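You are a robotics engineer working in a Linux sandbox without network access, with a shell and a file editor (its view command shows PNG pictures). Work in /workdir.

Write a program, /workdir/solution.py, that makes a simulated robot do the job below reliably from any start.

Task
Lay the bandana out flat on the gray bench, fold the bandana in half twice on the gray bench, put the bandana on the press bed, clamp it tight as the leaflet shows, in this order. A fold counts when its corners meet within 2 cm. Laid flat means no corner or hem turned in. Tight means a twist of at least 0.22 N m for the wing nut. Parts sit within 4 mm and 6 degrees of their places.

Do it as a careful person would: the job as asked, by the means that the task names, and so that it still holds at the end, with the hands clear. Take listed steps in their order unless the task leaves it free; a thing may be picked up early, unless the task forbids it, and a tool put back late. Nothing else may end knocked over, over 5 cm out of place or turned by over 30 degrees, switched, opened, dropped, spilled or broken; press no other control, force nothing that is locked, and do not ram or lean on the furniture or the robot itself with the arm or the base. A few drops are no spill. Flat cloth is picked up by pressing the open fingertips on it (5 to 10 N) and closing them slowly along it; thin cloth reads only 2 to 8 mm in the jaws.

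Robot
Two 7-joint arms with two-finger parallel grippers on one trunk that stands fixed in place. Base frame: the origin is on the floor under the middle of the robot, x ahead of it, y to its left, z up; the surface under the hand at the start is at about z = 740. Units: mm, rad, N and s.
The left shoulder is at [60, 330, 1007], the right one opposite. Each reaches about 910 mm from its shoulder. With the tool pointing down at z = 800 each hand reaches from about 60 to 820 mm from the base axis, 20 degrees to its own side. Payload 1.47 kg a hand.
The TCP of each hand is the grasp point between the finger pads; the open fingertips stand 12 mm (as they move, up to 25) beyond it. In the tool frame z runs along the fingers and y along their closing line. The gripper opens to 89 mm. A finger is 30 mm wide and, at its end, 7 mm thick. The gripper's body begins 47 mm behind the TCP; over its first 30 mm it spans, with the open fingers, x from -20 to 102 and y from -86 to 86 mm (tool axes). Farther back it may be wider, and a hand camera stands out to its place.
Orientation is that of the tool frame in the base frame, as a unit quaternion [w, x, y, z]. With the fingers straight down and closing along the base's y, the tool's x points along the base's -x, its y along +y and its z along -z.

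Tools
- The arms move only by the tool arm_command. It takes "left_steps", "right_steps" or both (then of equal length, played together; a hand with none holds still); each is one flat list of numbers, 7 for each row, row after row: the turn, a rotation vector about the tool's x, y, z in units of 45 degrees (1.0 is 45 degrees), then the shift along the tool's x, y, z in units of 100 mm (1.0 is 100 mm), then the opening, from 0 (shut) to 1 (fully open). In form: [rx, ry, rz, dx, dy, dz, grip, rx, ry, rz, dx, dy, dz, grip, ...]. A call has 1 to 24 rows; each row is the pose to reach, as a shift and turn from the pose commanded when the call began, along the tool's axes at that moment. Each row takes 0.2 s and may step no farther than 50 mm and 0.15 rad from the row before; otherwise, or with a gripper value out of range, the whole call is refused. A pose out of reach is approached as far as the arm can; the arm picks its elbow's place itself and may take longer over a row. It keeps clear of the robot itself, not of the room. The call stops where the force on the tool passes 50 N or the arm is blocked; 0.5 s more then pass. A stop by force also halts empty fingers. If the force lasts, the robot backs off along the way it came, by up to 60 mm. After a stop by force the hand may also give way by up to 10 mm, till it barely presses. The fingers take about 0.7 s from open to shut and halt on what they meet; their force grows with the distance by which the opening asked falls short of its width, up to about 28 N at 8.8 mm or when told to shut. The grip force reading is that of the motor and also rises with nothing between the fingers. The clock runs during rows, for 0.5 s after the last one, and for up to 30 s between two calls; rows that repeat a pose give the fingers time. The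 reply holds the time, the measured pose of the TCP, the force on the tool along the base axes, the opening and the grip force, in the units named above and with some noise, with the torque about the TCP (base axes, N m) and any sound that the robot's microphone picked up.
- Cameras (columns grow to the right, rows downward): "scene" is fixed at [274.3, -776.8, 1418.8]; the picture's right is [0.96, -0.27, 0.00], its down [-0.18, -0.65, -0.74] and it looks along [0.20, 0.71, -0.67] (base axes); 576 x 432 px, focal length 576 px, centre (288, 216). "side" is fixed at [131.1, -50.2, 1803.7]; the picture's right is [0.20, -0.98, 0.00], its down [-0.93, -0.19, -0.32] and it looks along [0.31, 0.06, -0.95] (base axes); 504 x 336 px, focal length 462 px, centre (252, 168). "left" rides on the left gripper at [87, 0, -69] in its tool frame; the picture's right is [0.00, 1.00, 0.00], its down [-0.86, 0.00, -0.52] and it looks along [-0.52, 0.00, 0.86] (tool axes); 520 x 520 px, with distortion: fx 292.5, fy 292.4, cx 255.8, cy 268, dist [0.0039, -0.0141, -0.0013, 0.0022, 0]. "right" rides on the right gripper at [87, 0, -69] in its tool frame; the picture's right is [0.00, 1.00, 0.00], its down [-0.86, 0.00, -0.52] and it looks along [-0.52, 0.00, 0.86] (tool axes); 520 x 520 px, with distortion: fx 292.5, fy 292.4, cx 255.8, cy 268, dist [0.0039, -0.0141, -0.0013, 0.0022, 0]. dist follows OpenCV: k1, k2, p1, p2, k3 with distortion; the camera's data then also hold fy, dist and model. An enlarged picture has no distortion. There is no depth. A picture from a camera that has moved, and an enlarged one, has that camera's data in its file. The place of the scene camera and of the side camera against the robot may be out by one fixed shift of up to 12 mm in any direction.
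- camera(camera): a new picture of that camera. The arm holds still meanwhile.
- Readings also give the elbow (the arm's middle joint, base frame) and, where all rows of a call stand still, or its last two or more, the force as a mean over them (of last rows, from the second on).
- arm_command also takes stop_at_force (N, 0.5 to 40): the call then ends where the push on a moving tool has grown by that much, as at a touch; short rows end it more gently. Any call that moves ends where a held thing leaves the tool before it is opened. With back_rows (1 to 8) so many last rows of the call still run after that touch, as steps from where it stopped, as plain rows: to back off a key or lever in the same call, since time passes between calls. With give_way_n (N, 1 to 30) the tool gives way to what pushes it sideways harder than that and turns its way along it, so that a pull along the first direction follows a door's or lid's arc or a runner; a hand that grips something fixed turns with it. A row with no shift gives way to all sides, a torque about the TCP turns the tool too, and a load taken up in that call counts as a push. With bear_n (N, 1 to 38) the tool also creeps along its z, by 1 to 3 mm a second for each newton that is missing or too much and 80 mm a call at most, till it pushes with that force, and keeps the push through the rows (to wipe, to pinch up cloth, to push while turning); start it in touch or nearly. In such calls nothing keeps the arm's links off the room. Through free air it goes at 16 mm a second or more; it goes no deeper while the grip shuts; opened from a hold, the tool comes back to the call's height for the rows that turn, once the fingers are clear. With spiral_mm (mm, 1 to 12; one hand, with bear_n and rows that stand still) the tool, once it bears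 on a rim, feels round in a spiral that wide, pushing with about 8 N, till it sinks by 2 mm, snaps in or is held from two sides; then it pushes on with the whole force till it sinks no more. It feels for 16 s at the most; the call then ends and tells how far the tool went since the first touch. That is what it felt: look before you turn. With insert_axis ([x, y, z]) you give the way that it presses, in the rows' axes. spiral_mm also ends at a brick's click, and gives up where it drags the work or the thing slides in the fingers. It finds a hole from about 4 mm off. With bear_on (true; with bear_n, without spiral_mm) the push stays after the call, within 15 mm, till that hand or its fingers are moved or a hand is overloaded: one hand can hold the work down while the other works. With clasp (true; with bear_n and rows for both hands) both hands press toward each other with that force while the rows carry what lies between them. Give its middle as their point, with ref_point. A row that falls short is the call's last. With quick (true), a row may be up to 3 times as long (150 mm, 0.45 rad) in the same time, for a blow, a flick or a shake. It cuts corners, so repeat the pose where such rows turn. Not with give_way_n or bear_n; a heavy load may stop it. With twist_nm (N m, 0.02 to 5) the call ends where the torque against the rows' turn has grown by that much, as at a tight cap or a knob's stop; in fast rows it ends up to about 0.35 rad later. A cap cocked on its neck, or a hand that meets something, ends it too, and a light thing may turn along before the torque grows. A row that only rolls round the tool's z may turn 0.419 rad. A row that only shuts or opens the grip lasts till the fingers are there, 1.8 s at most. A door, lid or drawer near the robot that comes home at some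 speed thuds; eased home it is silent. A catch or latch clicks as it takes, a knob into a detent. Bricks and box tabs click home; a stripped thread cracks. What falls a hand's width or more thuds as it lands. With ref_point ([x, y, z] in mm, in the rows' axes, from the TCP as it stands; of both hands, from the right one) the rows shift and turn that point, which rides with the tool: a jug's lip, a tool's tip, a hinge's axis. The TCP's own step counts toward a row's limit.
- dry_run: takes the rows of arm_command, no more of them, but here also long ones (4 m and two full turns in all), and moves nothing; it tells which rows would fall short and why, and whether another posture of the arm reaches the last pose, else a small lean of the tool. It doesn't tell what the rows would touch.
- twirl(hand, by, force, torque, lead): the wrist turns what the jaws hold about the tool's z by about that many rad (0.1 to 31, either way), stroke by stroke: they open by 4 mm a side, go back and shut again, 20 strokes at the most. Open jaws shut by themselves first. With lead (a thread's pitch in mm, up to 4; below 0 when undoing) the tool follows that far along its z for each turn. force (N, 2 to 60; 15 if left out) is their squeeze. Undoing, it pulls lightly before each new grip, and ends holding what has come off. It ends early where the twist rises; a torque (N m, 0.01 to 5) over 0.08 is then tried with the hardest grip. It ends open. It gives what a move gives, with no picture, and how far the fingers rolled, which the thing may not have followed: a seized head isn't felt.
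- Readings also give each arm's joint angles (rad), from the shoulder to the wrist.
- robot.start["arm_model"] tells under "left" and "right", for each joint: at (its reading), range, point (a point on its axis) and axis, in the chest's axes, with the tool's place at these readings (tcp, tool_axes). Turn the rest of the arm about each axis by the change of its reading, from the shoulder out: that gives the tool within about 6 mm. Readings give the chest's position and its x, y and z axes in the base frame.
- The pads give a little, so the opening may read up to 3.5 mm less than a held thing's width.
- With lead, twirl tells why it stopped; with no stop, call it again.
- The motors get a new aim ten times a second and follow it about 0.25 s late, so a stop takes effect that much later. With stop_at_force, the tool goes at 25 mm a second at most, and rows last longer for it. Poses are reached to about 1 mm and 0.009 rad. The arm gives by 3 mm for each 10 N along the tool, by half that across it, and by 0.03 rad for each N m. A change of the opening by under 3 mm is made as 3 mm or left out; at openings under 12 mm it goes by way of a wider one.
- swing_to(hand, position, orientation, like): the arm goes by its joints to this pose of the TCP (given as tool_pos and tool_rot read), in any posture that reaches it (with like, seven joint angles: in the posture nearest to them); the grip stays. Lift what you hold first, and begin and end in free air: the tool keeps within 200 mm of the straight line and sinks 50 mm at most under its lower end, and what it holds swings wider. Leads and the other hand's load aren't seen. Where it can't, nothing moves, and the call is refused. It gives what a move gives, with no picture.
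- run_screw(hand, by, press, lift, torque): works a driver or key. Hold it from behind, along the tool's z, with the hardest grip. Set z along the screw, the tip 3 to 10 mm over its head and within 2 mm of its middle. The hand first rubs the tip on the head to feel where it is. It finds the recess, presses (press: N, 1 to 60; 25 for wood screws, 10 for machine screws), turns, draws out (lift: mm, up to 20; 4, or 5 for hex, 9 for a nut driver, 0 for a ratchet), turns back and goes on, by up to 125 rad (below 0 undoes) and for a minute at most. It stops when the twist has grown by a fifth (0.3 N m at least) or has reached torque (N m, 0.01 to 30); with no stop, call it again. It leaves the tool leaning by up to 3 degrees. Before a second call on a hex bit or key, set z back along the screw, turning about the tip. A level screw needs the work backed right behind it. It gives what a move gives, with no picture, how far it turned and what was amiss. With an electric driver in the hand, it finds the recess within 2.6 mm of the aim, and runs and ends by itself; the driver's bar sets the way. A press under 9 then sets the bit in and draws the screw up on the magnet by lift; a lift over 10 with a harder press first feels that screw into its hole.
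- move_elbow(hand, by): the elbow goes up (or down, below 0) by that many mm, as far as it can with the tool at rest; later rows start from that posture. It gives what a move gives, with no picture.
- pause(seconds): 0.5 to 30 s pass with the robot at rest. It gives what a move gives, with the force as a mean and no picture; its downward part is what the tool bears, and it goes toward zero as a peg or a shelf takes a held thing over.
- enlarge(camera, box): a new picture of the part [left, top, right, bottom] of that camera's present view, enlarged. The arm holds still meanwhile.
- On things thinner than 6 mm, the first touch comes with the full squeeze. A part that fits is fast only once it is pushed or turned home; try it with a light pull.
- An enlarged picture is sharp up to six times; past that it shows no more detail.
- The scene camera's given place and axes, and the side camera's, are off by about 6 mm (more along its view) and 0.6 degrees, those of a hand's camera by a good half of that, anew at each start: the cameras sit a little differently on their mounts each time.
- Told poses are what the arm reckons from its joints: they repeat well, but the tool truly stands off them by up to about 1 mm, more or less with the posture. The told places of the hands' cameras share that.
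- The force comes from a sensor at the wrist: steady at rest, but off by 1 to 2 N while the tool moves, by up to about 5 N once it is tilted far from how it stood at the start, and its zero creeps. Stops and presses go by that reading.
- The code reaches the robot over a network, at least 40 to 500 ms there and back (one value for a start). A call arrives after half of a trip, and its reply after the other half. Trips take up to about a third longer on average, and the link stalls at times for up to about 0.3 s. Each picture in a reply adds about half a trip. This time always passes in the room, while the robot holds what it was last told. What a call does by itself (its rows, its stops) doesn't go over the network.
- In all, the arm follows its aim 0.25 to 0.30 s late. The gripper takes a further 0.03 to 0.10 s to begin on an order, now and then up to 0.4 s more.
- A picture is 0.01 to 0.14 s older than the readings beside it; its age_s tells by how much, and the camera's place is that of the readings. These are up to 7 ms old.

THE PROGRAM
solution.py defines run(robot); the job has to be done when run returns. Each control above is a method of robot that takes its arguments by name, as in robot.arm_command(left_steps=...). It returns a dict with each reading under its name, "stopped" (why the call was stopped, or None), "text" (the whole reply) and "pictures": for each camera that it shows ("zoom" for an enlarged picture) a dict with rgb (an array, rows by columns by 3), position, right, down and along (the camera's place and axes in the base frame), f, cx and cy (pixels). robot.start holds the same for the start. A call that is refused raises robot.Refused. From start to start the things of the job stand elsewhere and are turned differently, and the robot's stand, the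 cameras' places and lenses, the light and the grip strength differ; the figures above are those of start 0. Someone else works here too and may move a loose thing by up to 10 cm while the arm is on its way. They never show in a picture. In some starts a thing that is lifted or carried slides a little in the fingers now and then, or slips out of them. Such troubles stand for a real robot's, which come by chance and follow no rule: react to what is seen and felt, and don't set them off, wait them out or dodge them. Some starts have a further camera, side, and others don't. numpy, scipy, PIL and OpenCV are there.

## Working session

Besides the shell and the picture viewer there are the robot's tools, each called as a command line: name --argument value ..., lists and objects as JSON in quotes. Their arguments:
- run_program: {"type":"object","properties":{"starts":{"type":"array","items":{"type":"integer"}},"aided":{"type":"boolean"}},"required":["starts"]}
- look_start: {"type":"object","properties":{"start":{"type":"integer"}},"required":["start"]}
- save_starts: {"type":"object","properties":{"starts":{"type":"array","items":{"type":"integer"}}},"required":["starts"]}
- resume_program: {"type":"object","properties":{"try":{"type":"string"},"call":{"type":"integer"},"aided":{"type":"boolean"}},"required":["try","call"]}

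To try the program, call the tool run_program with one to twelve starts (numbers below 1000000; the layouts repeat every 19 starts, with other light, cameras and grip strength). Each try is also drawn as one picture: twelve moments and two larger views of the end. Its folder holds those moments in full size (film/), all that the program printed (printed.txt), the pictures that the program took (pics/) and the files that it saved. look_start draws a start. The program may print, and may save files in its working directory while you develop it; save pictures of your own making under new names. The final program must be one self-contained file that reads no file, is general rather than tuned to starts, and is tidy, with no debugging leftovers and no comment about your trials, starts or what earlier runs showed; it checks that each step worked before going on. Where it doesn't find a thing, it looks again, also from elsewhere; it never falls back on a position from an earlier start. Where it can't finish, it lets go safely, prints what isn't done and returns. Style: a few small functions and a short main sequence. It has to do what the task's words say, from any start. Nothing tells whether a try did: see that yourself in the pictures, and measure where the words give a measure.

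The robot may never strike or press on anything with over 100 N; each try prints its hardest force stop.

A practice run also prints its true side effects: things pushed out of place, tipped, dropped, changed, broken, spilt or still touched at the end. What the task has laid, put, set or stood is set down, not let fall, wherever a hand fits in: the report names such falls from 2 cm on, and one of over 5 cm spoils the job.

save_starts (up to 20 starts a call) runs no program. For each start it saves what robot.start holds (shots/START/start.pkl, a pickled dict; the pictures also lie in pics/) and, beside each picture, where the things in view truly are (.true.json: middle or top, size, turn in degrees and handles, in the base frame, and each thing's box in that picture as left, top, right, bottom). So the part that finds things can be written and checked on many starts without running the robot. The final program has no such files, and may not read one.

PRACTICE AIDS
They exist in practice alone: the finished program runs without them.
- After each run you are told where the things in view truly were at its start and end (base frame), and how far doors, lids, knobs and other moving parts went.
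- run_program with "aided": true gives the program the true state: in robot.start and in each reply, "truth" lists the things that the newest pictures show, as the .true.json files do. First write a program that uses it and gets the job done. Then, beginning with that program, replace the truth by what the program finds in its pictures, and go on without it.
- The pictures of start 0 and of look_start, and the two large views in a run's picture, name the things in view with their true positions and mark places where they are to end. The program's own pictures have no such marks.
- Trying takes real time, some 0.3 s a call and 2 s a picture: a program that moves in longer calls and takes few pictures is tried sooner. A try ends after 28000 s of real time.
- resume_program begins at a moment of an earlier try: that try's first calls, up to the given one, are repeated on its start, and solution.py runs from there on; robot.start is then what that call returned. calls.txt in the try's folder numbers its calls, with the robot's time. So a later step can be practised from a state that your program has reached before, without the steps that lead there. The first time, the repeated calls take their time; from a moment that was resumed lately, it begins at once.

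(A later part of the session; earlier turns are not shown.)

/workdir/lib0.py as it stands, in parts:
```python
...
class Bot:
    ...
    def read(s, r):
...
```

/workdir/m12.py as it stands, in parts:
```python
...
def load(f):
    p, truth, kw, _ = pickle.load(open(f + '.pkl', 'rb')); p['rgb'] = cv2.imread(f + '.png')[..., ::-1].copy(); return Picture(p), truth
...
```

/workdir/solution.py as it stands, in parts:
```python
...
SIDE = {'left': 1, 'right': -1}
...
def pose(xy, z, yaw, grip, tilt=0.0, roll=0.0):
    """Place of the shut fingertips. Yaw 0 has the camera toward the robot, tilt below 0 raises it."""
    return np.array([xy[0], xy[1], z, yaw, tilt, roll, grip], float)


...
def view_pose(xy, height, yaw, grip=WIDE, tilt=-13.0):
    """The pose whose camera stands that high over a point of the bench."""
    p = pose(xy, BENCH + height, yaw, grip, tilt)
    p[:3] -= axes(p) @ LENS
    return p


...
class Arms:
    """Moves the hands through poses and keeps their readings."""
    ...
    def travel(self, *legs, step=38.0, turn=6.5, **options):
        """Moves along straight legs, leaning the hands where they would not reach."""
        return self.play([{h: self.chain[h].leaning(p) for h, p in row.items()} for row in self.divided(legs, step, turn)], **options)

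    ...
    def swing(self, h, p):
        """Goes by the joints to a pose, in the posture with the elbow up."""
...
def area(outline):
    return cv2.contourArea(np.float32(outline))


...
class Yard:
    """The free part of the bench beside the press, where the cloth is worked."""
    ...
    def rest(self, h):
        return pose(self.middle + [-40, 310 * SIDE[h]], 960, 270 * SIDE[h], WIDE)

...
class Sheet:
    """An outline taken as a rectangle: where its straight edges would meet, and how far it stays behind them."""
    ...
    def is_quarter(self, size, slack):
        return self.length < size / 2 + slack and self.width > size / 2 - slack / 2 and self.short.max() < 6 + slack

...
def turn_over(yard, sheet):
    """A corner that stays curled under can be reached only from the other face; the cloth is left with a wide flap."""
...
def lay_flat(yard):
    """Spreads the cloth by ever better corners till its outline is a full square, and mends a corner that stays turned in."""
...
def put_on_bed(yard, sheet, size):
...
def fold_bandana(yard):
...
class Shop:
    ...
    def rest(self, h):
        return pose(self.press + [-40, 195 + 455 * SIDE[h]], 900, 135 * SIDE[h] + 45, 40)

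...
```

```bash
cd /workdir && sed -n 520,600p src/c_cloth.py; cat src/d_see.py; cat src/z_debug.py
```

```text
    nose = sheet.middle + inward * ((sheet.outline - sheet.middle) @ inward).min()
    bearing, end = heading(inward), yard.press + [42, -79]
    stroke(yard, 'right', nose + 34 * inward, inward, bearing - 270, np.linspace(42, 0, 12), 8, 5)
    arms.go('right', but(arms.at['right'], dz=14, roll=0, grip=0), step=5)
    log('BITE', arms.width['right'])
    if holding(arms, ['right']):
        start = arms.at['right'][:2]
        back = heading(start - end + 20 * inward)
        arms.go('right', *(pose(start + (end - start) * k, BED + 14, back + (bearing - back) * np.exp(-3 * k) - 270, 0)
                           for k in np.linspace(0.05, 1, 14)), step=24)
        stroke(yard, 'right', end, way(back), arms.at['right'][3], np.linspace(arms.width['right'], 46, 9), 4, 3)
    arms.go('right', but(arms.at['right'], z=BED + 110))


def put_on_bed(yard, sheet, size):
    yard.arms.travel({'left': yard.rest('left')})
    for _ in range(5):
        tow(yard, sheet)
        sheet = yard.look_at_bed()
        corner_log('bed', yard.arms.robot); show_cloth(yard, sheet.outline); log('OFFSET', sheet.middle - yard.press, sheet.angle)
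        if not sheet.is_quarter(size, 22):
            break
        if norm(sheet.middle - yard.press) < 22:
            return
    gather(yard, 'right', sheet)
    raise Trouble('the bandana did not come onto the bed in shape')


def let_down(yard):
    """Lowers what the hands hold of the cloth onto the bench, and opens them."""
    arms = yard.arms
    high = [h for h in holding(arms, HANDS) if arms.at[h][6] == 0 and arms.at[h][2] > BENCH + 40]
    if high:
        shift = [max(0, yard.edge + 250 - max(p[0] for p in arms.at.values())), 0]
        moved = {h: but(p, xy=p[:2] + shift, roll=0) for h, p in arms.at.items()}
        arms.travel(moved)
        arms.travel({h: but(moved[h], z=BENCH + 15) for h in high}, stop_at_force=8)
    let_go(arms, HANDS)


def fold_bandana(yard):
    try:
        flat = lay_flat(yard)
        size = flat.sides.mean()
        put_on_bed(yard, fold_again(yard, fold_once(yard, flat), size), size)
    except Trouble:
        let_down(yard)
        raise


# ---------------------------------------------------------------- seeing the parts

def circle(diameter):
    return diameter / 2 * np.exp(2j * np.pi * np.linspace(0, 1, 49))


def mirrored(*points):
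    line = np.array([complex(x, y) for x, y in points])
    return [line, line.conj()]


LYING = [*mirrored((-7.5, 8), (-5.6, 13), (5, 18.9), (8.4, 18.2), (9.9, 16.6), (9.7, 12), (8.4, 10.8), (1, 7.2)),
         *mirrored((-10.5, 0), (-10.5, 8), (1, 8), (1, 0))]
STANDING = [circle(16), circle(9), *mirrored((1.6, 7.5), (1.6, 20), (-1.6, 20), (-1.6, 7.5))]
TOPPLED = [circle(16), circle(8), *mirrored((0, 8), (0, 13), (5, 19))]
# Outlines from above, as lines in the complex plane; a lying nut's wings point along the real axis.
SHAPES = {'stud': [[circle(6), circle(8)]], 'peg': [[circle(11.2), circle(13.4)]], 'hole': [[circle(8.2), circle(9.4)]],
          'collar': [[circle(21), circle(8.4)]], 'washer': [[circle(23), circle(8.8)]], 'puck': [[circle(36.4), circle(13.6)]],
          'plate': [mirrored((-153, 0), (-153, 13), (-61, 13), (0, 63), (61, 13), (153, 13), (153, 0))],
          'bar': [mirrored((-156, 0), (-156, 14), (156, 14), (156, 0))], 'nut': [LYING, STANDING, TOPPLED],
          'wings': [STANDING]}
TURNS = {'nut': range(0, 360, 6), 'wings': range(0, 180, 4), 'plate': range(-90, 90, 2), 'bar': range(-90, 90, 2)}


def edge_field(plan, blur):
    """Direction of the edges, as a doubled angle, and how distinct they are."""
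    smooth = cv2.GaussianBlur(np.log(plan.rgb.clip(0, 255) + 20), (0, 0), blur)
    slope = cv2.Sobel(smooth, cv2.CV_32F, 1, 0) + 1j * cv2.Sobel(smooth, cv2.CV_32F, 0, 1)
    power, inside = (abs(slope) ** 2).sum(axis=2), morph(plan.seen, cv2.MORPH_ERODE, 11)
    field = -(slope ** 2).sum(axis=2) / (power + 12 * np.median(power[inside]) + 1e-3) * inside
    return np.float32(np.dstack([field.real, field.imag]))


def stencil(lines, factor):
    half = int(max(abs(line).max() for line in lines) * abs(factor)) + 2
    kernel, total = np.zeros((2 * half + 1, 2 * half + 1), complex), 0
    for line in lines:
        steps = np.diff(line * factor)
        points = (line[:-1] * factor + steps * np.linspace(0, 1, 200)[:, None]) + half * (1 + 1j)
        np.add.at(kernel, (np.int32(points.imag + 0.5), np.int32(points.real + 0.5)), steps ** 2 / abs(steps) / 200)
        total += abs(steps).sum()
    return np.float32(np.dstack([kernel.real, kernel.imag]) / total)


class Match:
    """The best fit of a kind of part in a plan."""

    def __init__(self, plan, kind, allowed=1.0, sizes=(1.0,)):
        field, self.score = edge_field(plan, 0.5 + 0.25 * plan.scale), -1.0
        for shape in SHAPES[kind]:
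            for angle in TURNS.get(kind, [0]):
                for size in sizes:
                    kernel = stencil(shape, plan.scale * size * np.exp(1j * np.radians(angle)))
                    padded = cv2.copyMakeBorder(field, *4 * [len(kernel) // 2], cv2.BORDER_CONSTANT)
                    scores = cv2.GaussianBlur(cv2.matchTemplate(padded, kernel, cv2.TM_CCORR), (0, 0), 0.25 * plan.scale) * allowed
                    scores *= 0.85 if shape is TOPPLED else 1
                    _, score, _, pixel = cv2.minMaxLoc(scores)
                    if score > self.score:
                        self.score, self.xy, self.shape, self.angle, self.size = score, plan.xy(pixel), shape, angle, size

    def is_post(self, plan):
        """The board's empty posts are round like a nut, but have no dark hole."""
        reach = np.linalg.norm(plan.grid - self.xy, axis=2)
        return self.shape is not LYING and plan.light[reach < 2.5].mean() > 0.9 * np.median(plan.light[(reach > 10) & (reach < 16)])

# ---- debug layer
import time as _t, pickle as _pk, traceback as _tb
np.set_printoptions(precision=1, suppress=True, linewidth=200)
def log(*a):
    with open('log.txt', 'a') as f: print(*a, file=f)
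class Spy:
    def __init__(s, r): s.r = r; s.start = r.start; s.Refused = r.Refused; s.n = 0; s.capped = 0; s.truth = r.start.get('truth') or []; s.t0 = _t.time()
    def __getattr__(s, name):
        def call(**kw):
            try: r = getattr(s.r, name)(**kw)
            except s.r.Refused as e:
                log('REFUSED', name, e); raise
            s.n += 1
            if _t.time() - s.t0 > CAP and not getattr(s, 'capped', 0): s.capped = 1; raise SystemError('time cap')
            hs = [h for h in HANDS if h + '_steps' in kw or kw.get('hand') == h]
            if r.get('pictures'):
                s.truth = r.get('truth') or []
                p = list(r['pictures'].values())[0]
                ok, jpg = cv2.imencode('.png', p['rgb'])
                _pk.dump(({**p, 'rgb': None}, s.truth, kw, jpg.tobytes() if False else None), open('p%03d.pkl' % s.n, 'wb'))
                cv2.imwrite('p%03d.png' % s.n, p['rgb'][..., ::-1])
                c = s.thing('bandana')
                log(s.n, 'pic', kw['camera'][0], )
            elif 'clock' in r:
                extra = [l for l in r['text'].split('\n') if not l.startswith(('left_', 'right_', 'chest', 'clock', 'left joints', 'right joints'))]
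                opt = {k: v for k, v in kw.items() if k not in ('left_steps', 'right_steps', 'position', 'orientation', 'like', 'hand')}
                log(s.n, name[:5], r['clock'], '%ds' % (_t.time() - s.t0), opt or '', *[f"{h[0]}{r[h+'_tool_pos']} F{r[h+'_wrist_force']} T{r[h+'_torque'][2]} w{r[h+'_width']} q{np.round(r[h+'_joint angles'],1)[[1,2,6]]} e{int(r[h+'_elbow'][2])}" for h in hs], ' | '.join(extra)[:200])
            return r
        return call
    def thing(s, name): return [t for t in s.truth if t['name'] == name]
DEBUG_CLOTH = True
CAP = 1500
def dump(name, img): cv2.imwrite(name + '.png', np.clip(img, 0, 255).astype(np.uint8)[..., ::-1])
def show_cloth(yard, outline, found=(), grips=None, tag='c'):
    plan, spy = yard.plan, yard.arms.robot
    im = np.ascontiguousarray(plan.rgb.clip(0, 255).astype(np.uint8)); px = lambda p: tuple(np.int32(np.round((np.array(p[:2]) - plan.origin) * plan.scale)).tolist())
    for p in outline[::3]: cv2.circle(im, px(p), 0, (0, 0, 255), -1)
    for c in found:
        cv2.circle(im, px(c.xy), 5, (0, 255, 0), 1); cv2.putText(im, '%.1f' % c.score, px(c.xy - 22 * c.inward - [12, -4]), 0, 0.6, (0, 255, 0), 2)
    for h, p in (grips or {}).items(): cv2.line(im, px(p[:2] - 15 * way(p[3])), px(p[:2] + 15 * way(p[3])), (255, 0, 255), 3); cv2.putText(im, h[0], px(p[:2] - 40 * way(p[3])), 0, 0.7, (255, 0, 255), 2)
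    t = spy.thing('bandana')
    for k, p in enumerate(t[0]['own_corners'] if t else []):
        q = plan.picture.on_level(plan.picture.pixel(p), plan.z)
        cv2.circle(im, px(q), 3, (255, 0, 0), -1); cv2.putText(im, str(k), px(q + [5, 5]), 0, 0.5, (255, 0, 0), 1)
    cv2.putText(im, '%s %.2f' % (getattr(yard, 'how', ''), area(outline) / CLOTH ** 2), (400, 560), 0, 1, (255, 255, 0), 2); yard.how = ''; dump('%s%03d' % (tag, spy.n), im[70:-70, 70:-70])
    _pk.dump((outline, t), open('%s%03d.pkl' % (tag, spy.n), 'wb'))
MODEL = {'left': {'at': [1.24826, -0.57561, -0.84317, 2.17608, -0.42534, 1.38771, -2.56773], 'range': [[-3.05433, 3.05433], [-2.02458, 2.05949], [-3.05433, 3.05433], [-0.05236, 3.15905], [-3.05433, 3.05433], [-1.65806, 3.10669], [-3.05433, 3.05433]], 'point': [[60.0, 330.0, 0.0], [60.0, 330.0, 0.0], [9.5, 481.3, 245.8], [55.9, 465.9, 264.8], [366.9, 302.9, 272.7], [366.9, 302.9, 272.7], [430.8, 261.5, 175.9]], 'axis': [[0.0, 0.0, -1.0], [0.9485, 0.3169, 0.0], [0.1725, -0.5163, -0.8389], [0.4323, 0.8049, -0.4065], [-0.826, 0.5343, 0.1796], [0.543, 0.8397, -0.0006], [-0.0018, 0.0019, 1.0]], 'slides': [False, False, False, False, False, False, False], 'tcp': [431.1, 261.2, 26.1], 'tool_axes': [[-1.0, 0.0002, -0.0018], [0.0002, 1.0, -0.0019], [0.0018, -0.0019, -1.0]]}, 'right': {'at': [0.97442, -0.18151, -0.45326, 1.96524, -0.08133, 1.34094, -2.59618], 'range': [[-3.05433, 3.05433], [-2.02458, 2.05949], [-3.05433, 3.05433], [-0.05236, 3.15905], [-3.05433, 3.05433], [-1.65806, 3.10669], [-3.05433, 3.05433]], 'point': [[60.0, -330.0, 0.0], [60.0, -330.0, 0.0], [30.3, -373.7, 288.2], [75.4, -348.3, 296.7], [378.7, -171.3, 293.8], [378.7, -171.3, 293.8], [443.6, -131.8, 196.8]], 'axis': [[0.0, 0.0, 1.0], [-0.8273, 0.5617, 0.0], [-0.1014, -0.1493, 0.9836], [-0.5019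, 0.8613, 0.079], [0.832, 0.5058, -0.2281], [-0.5195, 0.8545, -0.0001], [-0.0002, -0.0003, -1.0]], 'slides': [False, False, False, False, False, False, False], 'tcp': [443.6, -131.8, 47.0], 'tool_axes': [[-1.0, -0.0009, 0.0002], [-0.0009, 1.0, -0.0003], [-0.0002, -0.0003, -1.0]]}}
def run(robot):
    if 'arm_model' not in robot.start: robot.start['arm_model'] = MODEL
    try: job(Spy(robot))
    except Exception: log(_tb.format_exc()); print('exception, see log')
def resumed(robot):
    arms = Arms(robot)
    p = arms.at['left']; cam = p[:3] + axes(p) @ LENS
    press = np.array([cam[0] + 15, cam[1] - 310])
    yard = Yard(arms, press); log('press', press)
    return arms, yard
def corner_log(tag, spy):
    t = spy.thing('bandana')
    if t:
        c = np.array(t[0]['own_corners']); d = np.linalg.norm(c[:, None] - c[None], axis=2)
        log('CORNERS', tag, np.int32(c).tolist(), 'd01 %.0f d23 %.0f d03 %.0f d12 %.0f max %.0f top %.0f open %.2f' % (d[0, 1], d[2, 3], d[0, 3], d[1, 2], d.max(), t[0]['top_z'], t[0]['lies_open']), np.int32(t[0]['centre']))
STARTS = {0: [431, 261], 1: [446, 346], 2: [438, 468], 3: [403, 229], 4: [389, 366], 5: [427, 414], 6: [427, 425], 7: [430, 444], 8: [412, 491], 9: [436, 470], 10: [391, 248], 11: [484, 371], 12: [487, 400], 13: [472, 362], 14: [476, 242], 15: [396, 239], 16: [483, 420], 17: [503, 266], 18: [366, 282]}
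def which(robot): return min(STARTS, key=lambda i: norm(np.array(STARTS[i]) - robot.start['left_tool_pos'][:2]))
def truth_log(spy, name):
    log('TRUTH', name, [(t['centre'], t['yaw'], t['tilt']) for t in spy.thing(name)])
def clear_cloth(arms, press):
    yard = Yard(arms, press); xy = yard.look().mean(0)
    arms.travel({'left': yard.rest('left')})
    arms.go('right', pose(xy, 900, -180, WIDE), pose(xy, 830, -180, WIDE)); arms.touch('right', 95, 8, 4); arms.grip('right', 0, 0)
    arms.go('right', pose(xy, 1150, -180, 0), pose(press + [-20, -290], 1150, -180, 0), pose(press + [-20, -290], 780, -180, 0), pose(press + [-20, -290], 780, -180, WIDE))
    arms.grip('right', WIDE, WIDE); arms.go('right', but(arms.at['right'], z=950))
def begin(robot):
    arms = Arms(robot)
    for h in HANDS: arms.swing(h, pose((420, 300 * SIDE[h]), 1050, 180 * SIDE[h], WIDE))
    press, ang = find_press(arms); log('press', press, ang)
    return arms, press, ang
```

```bash
cd /workdir && cat src/e_parts.py
```

```text
# ---------------------------------------------------------------- handling the parts

# Width between the jaws, height of the face that is looked at, and how high the fingertips grip over what the part lies on.
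PARTS = {'collar': (22, 6, 0), 'plate': (14, 14, 1), 'puck': (38, 18, 2), 'bar': (28, 16, 3), 'washer': (24, 2, -5.5), 'nut': (16, 8, 0.5)}
LONG = ('plate', 'bar')
POSTS = {'collar': 6, 'washer': 8}          # how high the parts board holds them
CORNER = 14.6                               # from the middle of a fingertip to its corner
# Where to look, from the middle of the press: the parts board and all round it, the free bench, and the press.
TILES = [(x, y) for x in (-130, 50, 230) for y in (570, 730, 890)] + [(x, y) for x in (-120, 70) for y in (400, 230, 60, -110)]
WIDE_TILES = [(0, 820), (0, 650), (0, 480), (0, 280), (0, 0)]


def square(xy, z, half):
    return [[xy[0] + a * half, xy[1] + b * half, z] for a in (-1, 1) for b in (-1, 1)]


def likely(plan, kind):
    """Where a plan has the colour of a kind of part."""
    if kind == 'collar':
        return cv2.blur(plan.light, (25, 25)) < 0.75 * cv2.blur(plan.light, (81, 81))
    if kind in ('washer', 'nut'):
        return plan.seen
    wood = plan.warmth > np.median(plan.warmth[plan.seen]) + 0.15
    return morph(morph(wood, cv2.MORPH_CLOSE, int(25 * plan.scale) | 1), cv2.MORPH_ERODE, int((50 if kind == 'plate' else 8) * plan.scale) | 1)


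class Shop:
    """Finds the press's parts and moves them: the left hand fetches them to a spot between the arms, the right one mounts them."""

    def __init__(self, arms, press):
        self.arms, self.press = arms, press
        self.spot = np.array([min(press[0] - 30, 470), press[1] + 260])
        self.studs, self.mounted, self.posts = [], [], []
        self.busy, self.under, self.top = None, 0.0, BED

    def rest(self, h):
        return pose(self.press + [-40, 195 + 455 * SIDE[h]], 900, 135 * SIDE[h] + 45, 40)

    def hop(self, h, goal, clear=820.0):
        """Goes up, across on the robot's side of the leaflet, and down, while the other hand makes room."""
        arms, other = self.arms, HANDS[h == 'left']
        legs = self.route(h, goal, clear)
        if self.busy != h:
            away = self.route(other, self.rest(other), 880)
            legs = away[:-2] + [{**leg, **away[-1]} for leg in legs]
        self.busy = h
        if not arms.travel(*legs, turn=7):
            raise Trouble('a hand was stopped on its way')
        arms.straighten()

    def route(self, h, goal, clear):
        now, lane = self.arms.at[h], self.press[0] - 10
        z = max(now[2], goal[2], clear)
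        legs = [but(now, z=z), but(goal, z=z), goal]
        if abs(now[1] - goal[1]) > 120 or abs(now[3] - goal[3]) > 30 and max(now[0], goal[0]) > lane + 160:
            legs[1:1] = [but(p, xy=[min(p[0], lane), p[1]]) for p in legs[:2]]
        return [{h: p} for p, before in zip(legs, [now + 2] + legs) if norm(p - before) > 1 or p is goal]

    def facing(self, h, xy, z):
        """The yaw from which a hand looks at a place."""
        yaws = (180, 270) if h == 'left' else (-90, -180)
        return min(yaws, key=lambda y: abs(self.arms.chain[h].leaning(pose(xy + 110 * way(y), z, y, 0))[4:6]).sum())

    def closer(self, h, kind, xy, z, yaw=None):
        """Fits a part's outline from straight above; None if it is not there."""
        winged = kind in ('nut', 'wings')
        for _ in range(3):
            turn = self.facing(h, xy, z + 66) if yaw is None else yaw
            self.hop(h, pose(xy + 87 * way(turn), z + 66, turn, 40), 845 if xy[1] < self.press[1] + 120 else 0)
            plan = Plan(self.arms.close_up(h, square(xy, z, 32), 0), xy, 38, z, 3 if winged else 6)
            match = Match(plan, kind, sizes=(0.955, 1.005) if winged else (0.96, 1.0, 1.04))
            match.plan, match.z = plan, z
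            log('CLOSER', h, kind, '%.2f' % match.score, match.xy, 'off %.1f' % norm(match.xy - xy), match.angle, [s is match.shape for s in SHAPES[kind]].index(True), match.size)
            if match.score < (0.36 if winged else 0.55) or kind == 'nut' and match.is_post(plan):
                return None
            if norm(match.xy - xy) < (11 if winged else 7) or yaw is not None:
                return match
            xy = match.xy

    def calibrate(self, h, kind, xy, z):
        """Looks at a round thing from opposite sides, which shows how the camera sits on the hand; returns its place."""
        for _ in range(3):
            views = [self.closer(h, kind, xy, z, yaw * SIDE[h]) for yaw in ((90, 270) if h == 'left' else (270, 90))]
            if all(views) and norm(views[0].xy - views[1].xy) < 24:
                xy = (views[0].xy + views[1].xy) / 2
                self.arms.lens_shift[h] += self.arms.rot[h].T @ np.r_[xy - views[1].xy, 0]
                log('CALIBRATED', h, xy, self.arms.lens_shift[h])
                return xy
        raise Trouble('a camera could not be checked')

    def calibrate_left(self):
        collar = self.search('collar', self.press + [-85, 685])[1]
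        self.calibrate('left', 'collar', collar.xy, collar.z)

    def examine(self, h, kind, xy, angle=0.0, floor=BENCH):
        """A close look at a part that lies about here; a long part is placed by its two holes."""
        z = floor + PARTS[kind][1]
        if kind not in LONG:
            return self.closer(h, kind, xy, z)
        ends = []
        for s in (-1, 1):
            ends.append(self.closer(h, 'hole', xy + s * STUDS_APART / 2 * way(angle), z))
            if not ends[-1]:
                return None
        if abs(norm(ends[1].xy - ends[0].xy) - STUDS_APART) < 5:
            ends[0].xy, ends[0].angle = (ends[0].xy + ends[1].xy) / 2, heading(ends[1].xy - ends[0].xy)
            return ends[0]

    def scan(self, h, kind, xy):
        """Looks for a part round a place."""
        long, rel = kind in LONG, xy - self.press
        floor = BENCH + ((4 if kind == 'nut' else 12) if rel[1] > 480 else 0 if rel[1] > 120 else 16)
        z, half = floor + PARTS[kind][1], 280 if long else 125
        self.hop(h, view_pose(xy, 430, 270 * SIDE[h], 40) if long else view_pose(xy, 330, self.facing(h, xy, 960), 40))
        plan = Plan(self.arms.close_up(h, square(xy, z, half - 5), 0), xy, half, z, 0.4 if long else 1.6)
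        x, y = np.moveaxis(plan.grid - self.press, 2, 0)
        allowed = likely(plan, kind) & (x > -212) & ((x < 185) | (y > 480) | (y < 0))
        for place in self.mounted * (not long):
            allowed &= np.linalg.norm(plan.grid - place, axis=2) > 22
        for _ in range(5 if kind == 'nut' else 3):
            match = Match(plan, kind, allowed)
            log('TILE', kind, rel, '%.2f' % match.score, match.xy, match.angle)
            if match.score < (0.3 if kind == 'nut' else 0.36):
                return None
            detail = plan if long else Plan(self.arms.close_up(h, square(match.xy, z, 30), 0), match.xy, 34, z, 3)
            check = match if long else Match(detail, kind)
            log('CHECK', '%.2f' % check.score)
            if check.score > 0.38 and not check.is_post(detail) if kind == 'nut' else check.score > 0.48:
                return self.examine(h, kind, match.xy, match.angle, floor)
            allowed &= np.linalg.norm(plan.grid - match.xy, axis=2) > 15

    def search(self, kind, hint):
        """Looks for a part where it is expected and then ever farther off; returns the hand that found it, and the part."""
        tiles = sorted(self.press + (WIDE_TILES if kind in LONG else TILES), key=lambda xy: norm(xy - hint))
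        for xy in [np.clip(hint, self.press + [-130, -110], self.press + [230 if hint[1] > self.press[1] + 560 else 70, 890]), *tiles, *tiles[:4]]:
            h = HANDS[int(xy[1] < self.press[1] + 200)]
            part = self.scan(h, kind, xy)
            if part:
                return h, part
        raise Missing('no %s is to be seen' % kind)

    def free_grip(self, h, kind, part, tried):
        """The place and yaw at which the open fingers find the most room beside a part."""
        arms, width = self.arms, 44 if kind == 'nut' else PARTS[kind][0]
        if kind in LONG:
            return pose(part.xy, part.z, nearest(part.angle, 180 * SIDE[h]), width + 14)
        plan, (low, high), options = part.plan, arms.yaw_range(h, part.xy), []
        clutter = abs(np.log(plan.light / np.median(plan.light[plan.seen]))) * 0.7 + abs(plan.warmth - np.median(plan.warmth[plan.seen]))
        finger = np.array([[a, s * (width / 2 + b)] for a in np.linspace(-16, 16, 9) for b in (2, 7, 13) for s in (-1, 1)])
        usual = 270 if part.xy[0] > self.press[0] + 130 and kind == 'nut' else 180
        for yaw in (y * SIDE[h] for y in range(90, 315, 15) if low < y * SIDE[h] < high):
            p = pose(part.xy, part.z, yaw, width + 12)
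            index = plan.index(part.xy + finger @ [way(yaw), way(yaw + 90)])
            cost = 20 * np.maximum(clutter[index] * plan.seen[index] - 0.3, 0).mean() + abs(arms.chain[h].leaning(p)[5]) / 3
            options.append((cost + abs(abs(yaw) - usual) / 150 + sum(abs(nearest(yaw, y) - y) < 40 for y in tried), p))
        return min(options, key=lambda o: o[0])[1]

    def pick(self, h, kind, grip, height=20.0, post=0.0):
        """Feels for what the part lies on, grips it and lifts it."""
        arms, (width, _, over) = self.arms, PARTS[kind]
        grip = arms.chain[h].leaning(grip)
        upright, aslant = way(abs(grip[4]))
        self.hop(h, but(grip, dz=height), grip[2] + 45)
        arms.touch(h, height + 35, step=2.5)
        floor = arms.at[h][2] - CORNER * aslant + rise(grip[6]) * upright - 1
        post *= floor > BENCH + 5
        p = but(grip, z=floor + max(post + over, 0) + CORNER * aslant + 0.7 - rise(width) * upright)
        arms.play([{h: but(p, grip=w)} for w in (grip[6], grip[6], grip[6] - 5, grip[6] - 10, 0, 0)])
        log('PICK', h, kind, 'floor %.1f' % floor, arms.at[h], arms.width[h], arms.force[h])
        self.check_hold(h, kind)
        self.under = arms.at[h][2] + 0.1 * arms.force[h][2] - floor - post + PARTS[kind][1] * (kind == 'plate')
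        if post:
            self.posts.append(np.r_[grip[:2] - CORNER * axes(grip)[:2, 0] * (aslant > 0), floor + post])
        arms.go(h, but(arms.at[h], dz=10), but(arms.at[h], dz=16 if kind == 'nut' else 36), step=13)
        self.check_hold(h, kind)
        if kind == 'nut' and arms.force[h][2] < -2.2:
            self.mounted.append(grip[:2])
            self.let_off(h, 18)
            raise Trouble('what was gripped is too heavy for a nut')

    def check_hold(self, h, kind):
        width = self.arms.width[h]
        if not (12 < width < 44 if kind == 'nut' else abs(width - PARTS[kind][0]) < 3):
            raise Trouble('the %s is not in the hand' % kind)

    def let_off(self, h, depth=0.0):
        """Lowers whatever the hand holds till it stands, and lets go."""
        arms = self.arms
        if depth and arms.width[h] > 1:
            arms.touch(h, depth, step=2.5)
        width, p = arms.width[h], arms.at[h]
        arms.play([{h: but(p, grip=width + more, dz=dz)} for more, dz in ((4, 0), (12, 0), (12, 0), (12, 10), (12, 40))])

    def carry(self, h, place, yaw):
        """Takes what the hand holds to a place, low but clear of the studs or the parts board, and sets it down."""
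        (low, high), y = self.arms.yaw_range(h, place), self.arms.at[h][1] - self.press[1]
        clear = STUD_TOP + 30 if y < 120 else BENCH + 30 if y > 470 else BENCH
        self.hop(h, pose(place, BENCH + self.under + 12, np.clip(yaw, low + 10, high - 10), 0), clear + self.under)
        self.let_off(h, 30)

    def stand_up(self, nut, yaw):
        """Takes a lying nut by its wing tips and tips the hand till the nut stands."""
        arms, upright = self.arms, pose(self.spot, BENCH + 60, 70, 0)
        self.pick('left', 'nut', pose(nut.xy + 9 * way(nut.angle), nut.z, yaw, 50), 5)
        arms.go('left', but(arms.at['left'], z=upright[2]), upright, but(upright, tilt=-72), but(upright, tilt=-72, z=BENCH + 32), turn=7)
        self.let_off('left', 22)
        arms.go('left', but(upright, dz=30, grip=arms.at['left'][6]), turn=7)

    def bring(self, kind, hint, place, tried):
        """Finds a part and sets it down at a place on the free bench, a nut standing."""
        h, part = self.search(kind, hint)
        grip = self.free_grip(h, kind, part, tried)
        tried.append(grip[3])
        self.pick(h, kind, grip, post=POSTS.get(kind, 0) * (len(tried) == 1))
        self.carry(h, place, 180 * SIDE[h] if kind in LONG else grip[3] + (nearest(-70 - part.angle, 0, 360) if kind == 'nut' else 0))
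        nut = kind == 'nut' and self.examine('left', kind, place)
        if nut and nut.shape is not STANDING:
            low, high = self.arms.yaw_range('left', nut.xy)
            yaw = nearest(nut.angle + 180, (low + high) / 2, 360)
            if low < yaw < high:
                self.stand_up(nut, yaw)

    def recover(self, kind):
        """Sets down what a hand may still hold; returns where that hand is."""
        arms, h = self.arms, self.busy
        try:
            self.check_hold(h, kind)
            if arms.at[h][6] > 0:
                raise Trouble('the hand is open')
            self.carry(h, self.spot if arms.at[h][1] < self.press[1] + 120 else arms.at[h][:2], arms.at[h][3])
        except Trouble:
            self.let_off(h)
        return arms.at[h][:2].copy()

    def find_studs(self):
        """Looks at both studs anew, as the press shifts easily."""
        for anew in (False, True):
            views = [self.closer('right', 'stud', xy, STUD_TOP) for xy in (persist(find_press, self.arms) if anew else self.studs)]
            if all(views) and abs(norm(views[0].xy - views[1].xy) - STUDS_APART) < 2:
                self.studs = [view.xy for view in views]
            if any(views):
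                break
        log('STUDS', self.studs)

    def goal(self, end):
        return np.mean(self.studs, axis=0) if end is None else self.studs[end]

    def sits(self, kind, end, seat):
        """Whether a part is in its place on the press: rings are looked at, the rest is felt and pressed home."""
        if end is not None:
            ring = self.closer('right', kind, self.goal(end), seat + PARTS[kind][1])
            return bool(ring) and norm(ring.xy - self.goal(end)) < 3
        top = seat + PARTS[kind][1] * (2 if kind == 'plate' else 1)
        self.hop('right', pose(self.goal(end), top + 25, -180, 0), 860)
        self.arms.touch('right', 32, 10)
        log('FELT', kind, top, self.arms.at['right'][2])
        self.top = self.arms.at['right'][2]
        return -3 < self.top - top < (9 if kind == 'plate' else 3.5)

    def fit(self, kind, hint, end=None, seat=None, place=None, there=False):
        """Has a part brought and, given a seat, mounts it on a stud or between them; after a miss or a slip it starts over."""
        place, hint, tried, upset = self.spot if place is None else place, self.press + hint, [], False
        for _ in range(16):
            try:
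                if upset:
                    hint, upset = self.recover(kind), False
                    there = norm(hint - place) < 25
                    if seat and hint[1] < self.press[1] + 120 and self.sits(kind, end, seat):
                        break
                if kind == 'washer':
                    reach_over(self, hint, end, seat, tried)
                else:
                    if not there:
                        self.bring(kind, hint, place, tried)
                    if not seat:
                        return
                    there, hint = False, place
                    part = self.examine('right', kind, place, floor=BENCH + 3 * (kind == 'nut'))
                    if not part or kind == 'nut' and part.shape is not STANDING:
                        continue
                    (start_nut if kind == 'nut' else slip_on)(self, kind, part, end, seat)
                if kind == 'nut' or self.sits(kind, end, seat):
                    break
                log('NOT SITTING')
                self.find_studs()
                hint = self.goal(end)
            except Trouble as trouble:
                log('RECOVER', trouble, self.busy, self.arms.at[self.busy], self.arms.width[self.busy])
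                upset = True
        else:
            raise Missing('the %s could not be mounted' % kind)
        self.mounted.append(self.goal(end))
        if kind != 'nut':
            self.find_studs()



# ---------------------------------------------------------------- building the press

PECKS = [np.zeros(2)] * 2 + [radius * way(angle + 45 * radius) for radius in (1, 2) for angle in (0, 180, 90, 270)]


def lower_on(shop, h, kind, aim, top, seat):
    """Lowers the held part over its pins, pecking round for the hole, and lets go."""
    arms = shop.arms
    for k, offset in enumerate(PECKS):
        shop.hop(h, but(aim, xy=aim[:2] + offset, z=top + shop.under + 3, yaw=aim[3] + 0.25 * (k % 3 - 1) * (k > 1)), 0 if k else STUD_TOP + shop.under + 8)
        torque = arms.torque[h]
        stuck = arms.touch(h, 9, 4 if kind == 'washer' else 6, 1.5) or norm((arms.torque[h] - torque)[:2]) > 0.08 and kind in LONG
        log('PECK', kind, k, stuck, arms.at[h][:2] - aim[:2], '%.1f' % (arms.at[h][2] - shop.under - top), arms.force[h], (arms.torque[h] - torque).round(2).tolist(), arms.width[h])
        shop.check_hold(h, kind)
        if stuck and (kind in LONG or arms.at[h][2] - shop.under > top - 4):
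            continue
        if kind != 'washer':
            if not arms.touch(h, max(arms.at[h][2] - shop.under - seat - 4, 0.5), 6, 4.0):
                arms.touch(h, 9, 8, 1.5)
            log('SEAT', kind, '%.1f %.1f' % (seat, arms.at[h][2] - shop.under), arms.force[h], arms.torque[h], arms.width[h])
            shop.check_hold(h, kind)
        if kind == 'washer' or arms.at[h][2] - shop.under < seat + 10:
            return shop.let_off(h)
    raise Trouble('the %s does not go on' % kind)


def slip_on(shop, kind, part, end, seat):
    """The right hand picks a part up and mounts it; the plate's peg is gripped lengthwise, so that the plate cannot see-saw."""
    across = 90 * (kind == 'plate')
    yaw = heading(shop.studs[1] - shop.studs[0]) - 180 + across if end is None else -90
    shop.pick('right', kind, pose(part.xy, part.z, nearest(part.angle + across, yaw) if kind in LONG else yaw, PARTS[kind][0] + 10), 18 if across else 3)
    lower_on(shop, 'right', kind, pose(shop.goal(end), 0, yaw, 0), seat + 14 if kind == 'puck' else STUD_TOP, seat)


def slanted(arms, xy, z, grip):
    """The pose in which the left hand points far out from its shoulder and has the low corners of its fingers at this place."""
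    p = pose(xy, z, heading(xy - arms.chain['left'].shoulder[:2]) + 180, grip, -48)
    return but(p, xyz=p[:3] + CORNER * axes(p)[:, 0])


def lift_washer(shop, h, part, tried):
    """A washer that lies flat bears only the lightest squeeze; it is taken back to a post, or nearer to one."""
    arms, grip = shop.arms, shop.free_grip(h, 'washer', part, tried[-2:])
    opening, post = (23.4, 22.7)[len(tried) % 2], shop.posts[-1] if h == 'left' and shop.posts else np.r_[shop.spot, BENCH]
    tried.append(grip[3])
    shop.hop(h, but(grip, dz=8, grip=29), grip[2] + 45)
    arms.touch(h, 45, step=2)
    arms.play([{h: but(arms.at[h], grip=w)} for w in 4 * [29] + 3 * [opening]], bear_n=5)
    arms.go(h, but(arms.at[h], dz=8), step=4)
    log('SOFT', h, opening, arms.width[h], arms.reply[h + '_finger_force'])
    if arms.width[h] > opening + 0.2:
        shop.hop(h, pose(post, post[2] + 8, grip[3], opening), max(arms.at[h][2] + 18, 775))
        arms.go(h, but(arms.at[h], z=post[2] + 0.5), step=2)
    arms.grip(h, 29, 29)


def reach_over(shop, hint, end, seat, tried):
    """Washers are too thin to be handed on, so the left hand takes one from its post to the stud, aiming by eye."""
    arms, stud = shop.arms, shop.goal(end)
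    h, part = shop.search('washer', hint)
    post = next((p[2] - BENCH - 8 for p in shop.posts if norm(p[:2] - part.xy) < 4), 0 if tried else POSTS['washer'])
    if h == 'right' or not post:
        lift_washer(shop, h, part, tried)
        raise Trouble('the washer was not on a post')
    tried.append(180)
    arms.go('left', but(arms.at['left'], z=840))
    arms.swing('left', slanted(arms, part.xy, 820, 34))
    shop.pick('left', 'washer', slanted(arms, part.xy, part.z, 34), 5, post)
    held = stud - 24 * unit(stud - arms.chain['left'].shoulder[:2])
    for xy, z in ((shop.press + [0, 260], 860), (held, 860)):
        arms.swing('left', slanted(arms, xy, z, 0))
        shop.check_hold('left', 'washer')
    arms.go('left', but(arms.at['left'], z=STUD_TOP + shop.under + 10))
    z = arms.at['left'][2] - shop.under + 2
    picture = arms.close_up('left', square(held, z, 18) + square(stud, STUD_TOP, 10), 0)
    ring, pin = Match(Plan(picture, held, 20, z, 6), 'washer', sizes=(0.96, 1, 1.04)), Match(Plan(picture, stud, 12, STUD_TOP, 6), 'stud', sizes=(0.96, 1.04))
    log('AIM', '%.2f %.2f' % (ring.score, pin.score), ring.xy - held, pin.xy - stud, ring.size, arms.at['left'])
    shift = pin.xy - ring.xy if min(ring.score, pin.score) > 0.4 else stud - held
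    lower_on(shop, 'left', 'washer', but(arms.at['left'], xy=arms.at['left'][:2] + shift), STUD_TOP, seat)
    arms.go('left', but(arms.at['left'], z=880))
    arms.swing('left', slanted(arms, shop.press + [0, 260], 880, 40))
    arms.swing('left', shop.rest('left'))


def turn_nut(arms, strokes, torque, step, sinking):
    """Turns the nut between the open fingers by half turns; tells whether its twist reached the torque."""
    turn, back = [(0, 1, 0, 22), (0, 1, 0, 0), (180, step, 0, 0)], [(0, 1, sinking, 22), (0, 1, 0, 48), (-180, 23, 0, 48)]
    for k in range(strokes):
        if not (arms.twist('right', turn + back, twist_nm=torque) if step > 20 else arms.twist('right', turn, twist_nm=torque) and arms.twist('right', back)):
            log('STOPPED', k, arms.at['right'], arms.force['right'], arms.torque['right'].round(3).tolist(), arms.width['right'], arms.reply['stopped'])
            break
    else:
        k = None
    arms.play([{'right': but(arms.at['right'], grip=w, dz=dz)} for w, dz in ((max(22, arms.at['right'][6]), 0), (48, 0), (48, 0), (48, 35))])
    return k is not None


def start_nut(shop, kind, nut, end, seat):
    """Picks a standing nut up, starts it on a stud and runs it down to just over its seat."""
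    arms = shop.arms
    shop.pick('right', kind, pose(nut.xy, nut.z, nearest(nut.angle + 90, -110), 28), 12)
    shop.hop('right', pose(shop.goal(end), STUD_TOP + shop.under + 3, -40, 0), STUD_TOP + shop.under + 10)
    arms.touch('right', 12, 3, 1.0)
    log('NUT touch', arms.at['right'], shop.under, arms.force['right'])
    arms.twist('right', [(0, 1, 0, 0)] * 4 + [(250, 15, 0, 0)], bear_n=4, twist_nm=0.15)
    log('NUT first', arms.at['right'], arms.force['right'], arms.torque['right'], arms.reply['stopped'])
    shop.check_hold('right', kind)
    if arms.at['right'][2] - shop.under > STUD_TOP - 4:
        raise Trouble('the nut does not go on')
    arms.twist('right', [(0, 1, -1, 22), (0, 1, 0, 48), (-180, 23, 0, 48)])
    turn_nut(arms, int((STUD_TOP - 8 - seat) / PITCH * 2), 0.12, 23, PITCH / 2)


def tighten(shop, end, seat, torque):
    """Looks how a nut's wings stand, and turns it on till it resists with a torque."""
    nut = shop.closer('right', 'wings', shop.goal(end), seat + 12)
    if not nut or norm(nut.xy - shop.goal(end)) > 6:
        raise Trouble('a nut is not on its stud')
    grip = pose((nut.xy + shop.goal(end)) / 2, seat + 2.5, nearest(nut.angle + 90, -110), 48)
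    shop.hop('right', grip, 860)
    if not turn_nut(shop.arms, 14, torque, 9, 0):
        raise Trouble('a nut does not get tight')


def set_up(arms):
    """Finds the press and its studs, and checks how the cameras sit on the hands."""
    for h in HANDS:
        arms.swing(h, pose((420, 300 * SIDE[h]), 1050, 180 * SIDE[h], WIDE))
    studs = persist(find_press, arms)
    shop = Shop(arms, np.mean(studs, axis=0))
    shop.studs = [persist(shop.calibrate, 'right', 'stud', xy, STUD_TOP) for xy in studs]
    persist(shop.calibrate_left)
    arms.go('left', but(arms.at['left'], z=900))
    shop.busy = None
    return shop


def build_press(shop):
    """Collars, plate, puck, bar, washers and nuts, in the leaflet's order; the nuts are tightened in turn."""
    press = shop.press
    shop.find_studs()
    shop.fit('plate', [0, 615])
    for end in (0, 1):
        shop.fit('collar', [0, 685], end, BED, press + [-130, 180])
    shop.fit('plate', [0, 260], None, BED + 7, there=True)
    shop.fit('puck', [-125, 555], None, shop.top - 14)
    shop.fit('bar', [0, 750], None, shop.top + 0.5)
    for end in (0, 1):
        shop.fit('washer', [115, 555], end, shop.top)
    shop.sits('bar', None, shop.top - 16)
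    seat = shop.top + 2
    for end, hint in enumerate(([-130, 650], [230, 650])):
        shop.fit('nut', hint, end, seat)
    for end, torque in ((1, 0.1), (0, 0.3), (1, 0.3), (0, 0.3)):
        persist(tighten, shop, end, seat, torque)
```

```bash
cd /workdir && cat fake.py | head -80; python3 -m pyflakes solution.py 2>&1 | head; python3 -m pylint --version 2>&1 | head -1; nproc
```

```text
# kinematic stand-in for the robot, to check motion code offline
import pickle, numpy as np
from scipy.spatial.transform import Rotation as Rot
class Fake:
    class Refused(Exception): pass
    def __init__(s, i=0):
        s.start = pickle.load(open(f'/workdir/shots/{i}/start.pkl','rb')); s.r = {k:v for k,v in s.start.items() if k!='pictures'}; s.r['pictures']={}; s.trace=[]
    def arm_command(s, **kw):
        for h in ('left','right'):
            if h+'_steps' not in kw: continue
            rows=np.array(kw[h+'_steps']).reshape(-1,7); assert 1<=len(rows)<=24
            k=3 if kw.get('quick') else 1
            d=np.diff(np.vstack([np.zeros(7),rows]),axis=0)
            Rs=Rot.from_rotvec(np.vstack([np.zeros(3),rows[:,:3]*np.pi/4])); da=(Rs[:-1].inv()*Rs[1:]).as_rotvec()
            bad=(np.linalg.norm(da,axis=1)>0.15*k)&~((np.linalg.norm(da[:,:2],axis=1)<1e-3)&(abs(da[:,2])<0.419))
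            if np.linalg.norm(d[:,3:6],axis=1).max()>0.5*k or bad.any(): raise s.Refused(f'step {np.linalg.norm(d[:,3:6],axis=1).max()} {np.linalg.norm(da,axis=1).max()}')
            w,x,y,z=s.r[h+'_tool_rot']; R=Rot.from_quat([x,y,z,w])
            s.r[h+'_tool_pos']=list(np.array(s.r[h+'_tool_pos'])+R.apply(rows[-1,3:6]*100)); q=(R*Rs[-1]).as_quat(); s.r[h+'_tool_rot']=[q[3],*q[:3]]; s.r[h+'_width']=rows[-1,6]*89
        s.r['clock']+=len(rows)*.2+.7
        return dict(s.r)
    def swing_to(s, hand, position, orientation, like=None):
        s.r[hand+'_tool_pos']=position; s.r[hand+'_tool_rot']=orientation; return dict(s.r)
    def enlarge(s, camera, box): return {'pictures':{'zoom':s.start['pictures'][camera]},'text':''}
python3.13: No module named pyflakes
python3.13: No module named pylint
2
```

```bash
cd /workdir && cat > names.py <<'EOF'
import ast, builtins, sys, symtable
src=open(sys.argv[1] if len(sys.argv)>1 else 'solution.py').read()
top=symtable.symtable(src,'s','exec')
g={s.get_name() for s in top.get_symbols() if s.is_assigned() or s.is_imported() or s.is_namespace()}
used=set()
def walk(t):
    for s in t.get_symbols():
        if s.is_global() and s.is_referenced() or (t is top and s.is_referenced()):
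            used.add(s.get_name())
            if s.get_name() not in g and not hasattr(builtins,s.get_name()): print('UNDEFINED',s.get_name(),'in',t.get_name())
        if t is not top and s.is_local() and s.is_assigned() and not s.is_referenced() and not s.is_parameter() and s.get_name()!='_' and t.get_type()!='class' and not s.is_namespace():
            if not any(s.get_name() in [x.get_name() for x in c.get_symbols() if x.is_free()] for c in t.get_children()): print('unused local',s.get_name(),'in',t.get_name())
    for c in t.get_children(): walk(c)
walk(top)
print('unused globals',sorted(g-used))
tree=ast.parse(src)
attrs={n.attr for n in ast.walk(tree) if isinstance(n,ast.Attribute) and isinstance(n.ctx,ast.Load)}
defs={f.name for c in ast.walk(tree) if isinstance(c,ast.ClassDef) for f in c.body if isinstance(f,ast.FunctionDef)}
stores={n.attr for n in ast.walk(tree) if isinstance(n,ast.Attribute) and isinstance(n.ctx,ast.Store)}
print('unused methods/attrs',sorted((defs|stores)-attrs))
own={n.attr for n in ast.walk(tree) if isinstance(n,ast.Attribute) and isinstance(n.value,ast.Name) and n.value.id in('self','arms','yard','shop','sheet','flat','plan','part','nut','c','a','b')}
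print('unknown attrs',sorted(own-defs-stores))
EOF
python3 names.py
cat > t5.py <<'EOF'
# offline smoke test of the cloth policy with recorded outlines
import glob, pickle, os, random, numpy as np, traceback
os.makedirs('/tmp/smoke',exist_ok=True); import sys; sys.path.insert(0,'/workdir')
import solution as S, fake
os.chdir('/tmp/smoke')
class F(fake.Fake):
    def arm_command(s, **kw):
        r=super().arm_command(**kw)
        for h in ('left','right'):
            if r[h+'_width']<0.1: s.r[h+'_width']=r[h+'_width']=3.0
        r['stopped']=None
        return r
S.show_cloth=lambda *a,**k:None; S.corner_log=lambda *a:None
files=sorted(glob.glob('/workdir/runs/037_start19/c*.pkl')+glob.glob('/workdir/runs/037_start38/c*.pkl')+glob.glob('/workdir/runs/03[4-9]_start*/c*.pkl'))
print(len(files))
outs=[pickle.load(open(f,'rb'))[0] for f in files]
press=np.array([433.,-335])
outs=[o-o.mean(0)+[450,-25] for o in outs]
random.seed(1)
for trial in range(6):
    rob=F(0); rob.start.setdefault('arm_model',S.MODEL)
    arms=S.Arms(rob); 
    for h in S.HANDS: arms.swing(h,S.pose((420,300*S.SIDE[h]),1050,180*S.SIDE[h],89))
    yard=S.Yard(arms,press); yard.edge=213; yard.near=240; yard.far=680
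    def look():
        arms.travel({'left': S.view_pose(yard.middle, 520, 180), 'right': yard.rest('right')}); return S.Sheet(random.choice(outs))
    yard.look=look
    big=[o for o in outs if S.area(o)>0.9*330**2]
    q=[o for o in outs if S.Sheet(o).is_quarter(335,13.5)] if trial==0 else q
    yard.look_at_bed=lambda: S.Sheet((lambda o:o-o.mean(0)+press+np.random.randn(2)*25)(random.choice(q)))
    for name,f in (('flat',lambda:S.lay_flat(yard)),('over',lambda:S.turn_over(yard,S.Sheet(random.choice(big)))),('bed',lambda:S.put_on_bed(yard,S.Sheet(random.choice(q)),335)),('all',lambda:S.fold_bandana(yard))):
        try: f(); print(trial,name,'ok')
        except S.Trouble as e: print(trial,name,'trouble',e)
        except Exception: traceback.print_exc()
EOF
timeout 500 python3 t5.py 2>&1 | tail -50
```

```text
unused local chest in __init__
unused local i in divided
unused local angle in twist
unused local opening in twist
unused local middle in find_press
unused local angle in find_press
unused local run in even
unused local box in __init__
unused local k in pinch
unused local dx in genexpr
unused local dz in genexpr
unused local middle in spread
unused local z in lay_down
unused local low in fold_again
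unused local inset in fold_again
unused local shift in let_down
unused local p in pick
unused local width in let_off
unused local p in let_off
unused local ok in call
unused local c in call
unused globals ['DEBUG_CLOTH', 'UP', 'begin', 'clear_cloth', 'resumed', 'run', 'truth_log', 'which']
unused methods/attrs ['__getattr__', '__init__', 'capped', 'how']
unknown attrs []
410
0 flat ok
0 over ok
0 bed ok
0 all trouble the first fold is not true
1 flat ok
1 over ok
1 bed trouble the bandana did not come onto the bed in shape
1 all trouble the first fold is not true
2 flat ok
2 over ok
2 bed ok
2 all trouble the first fold is not true
3 flat ok
3 over ok
3 bed ok
3 all trouble the first fold is not true
4 flat trouble the bandana does not lie flat
4 over ok
4 bed ok
4 all trouble the first fold is not true
5 flat ok
5 over ok
5 bed ok
5 all trouble the first fold is not true
```

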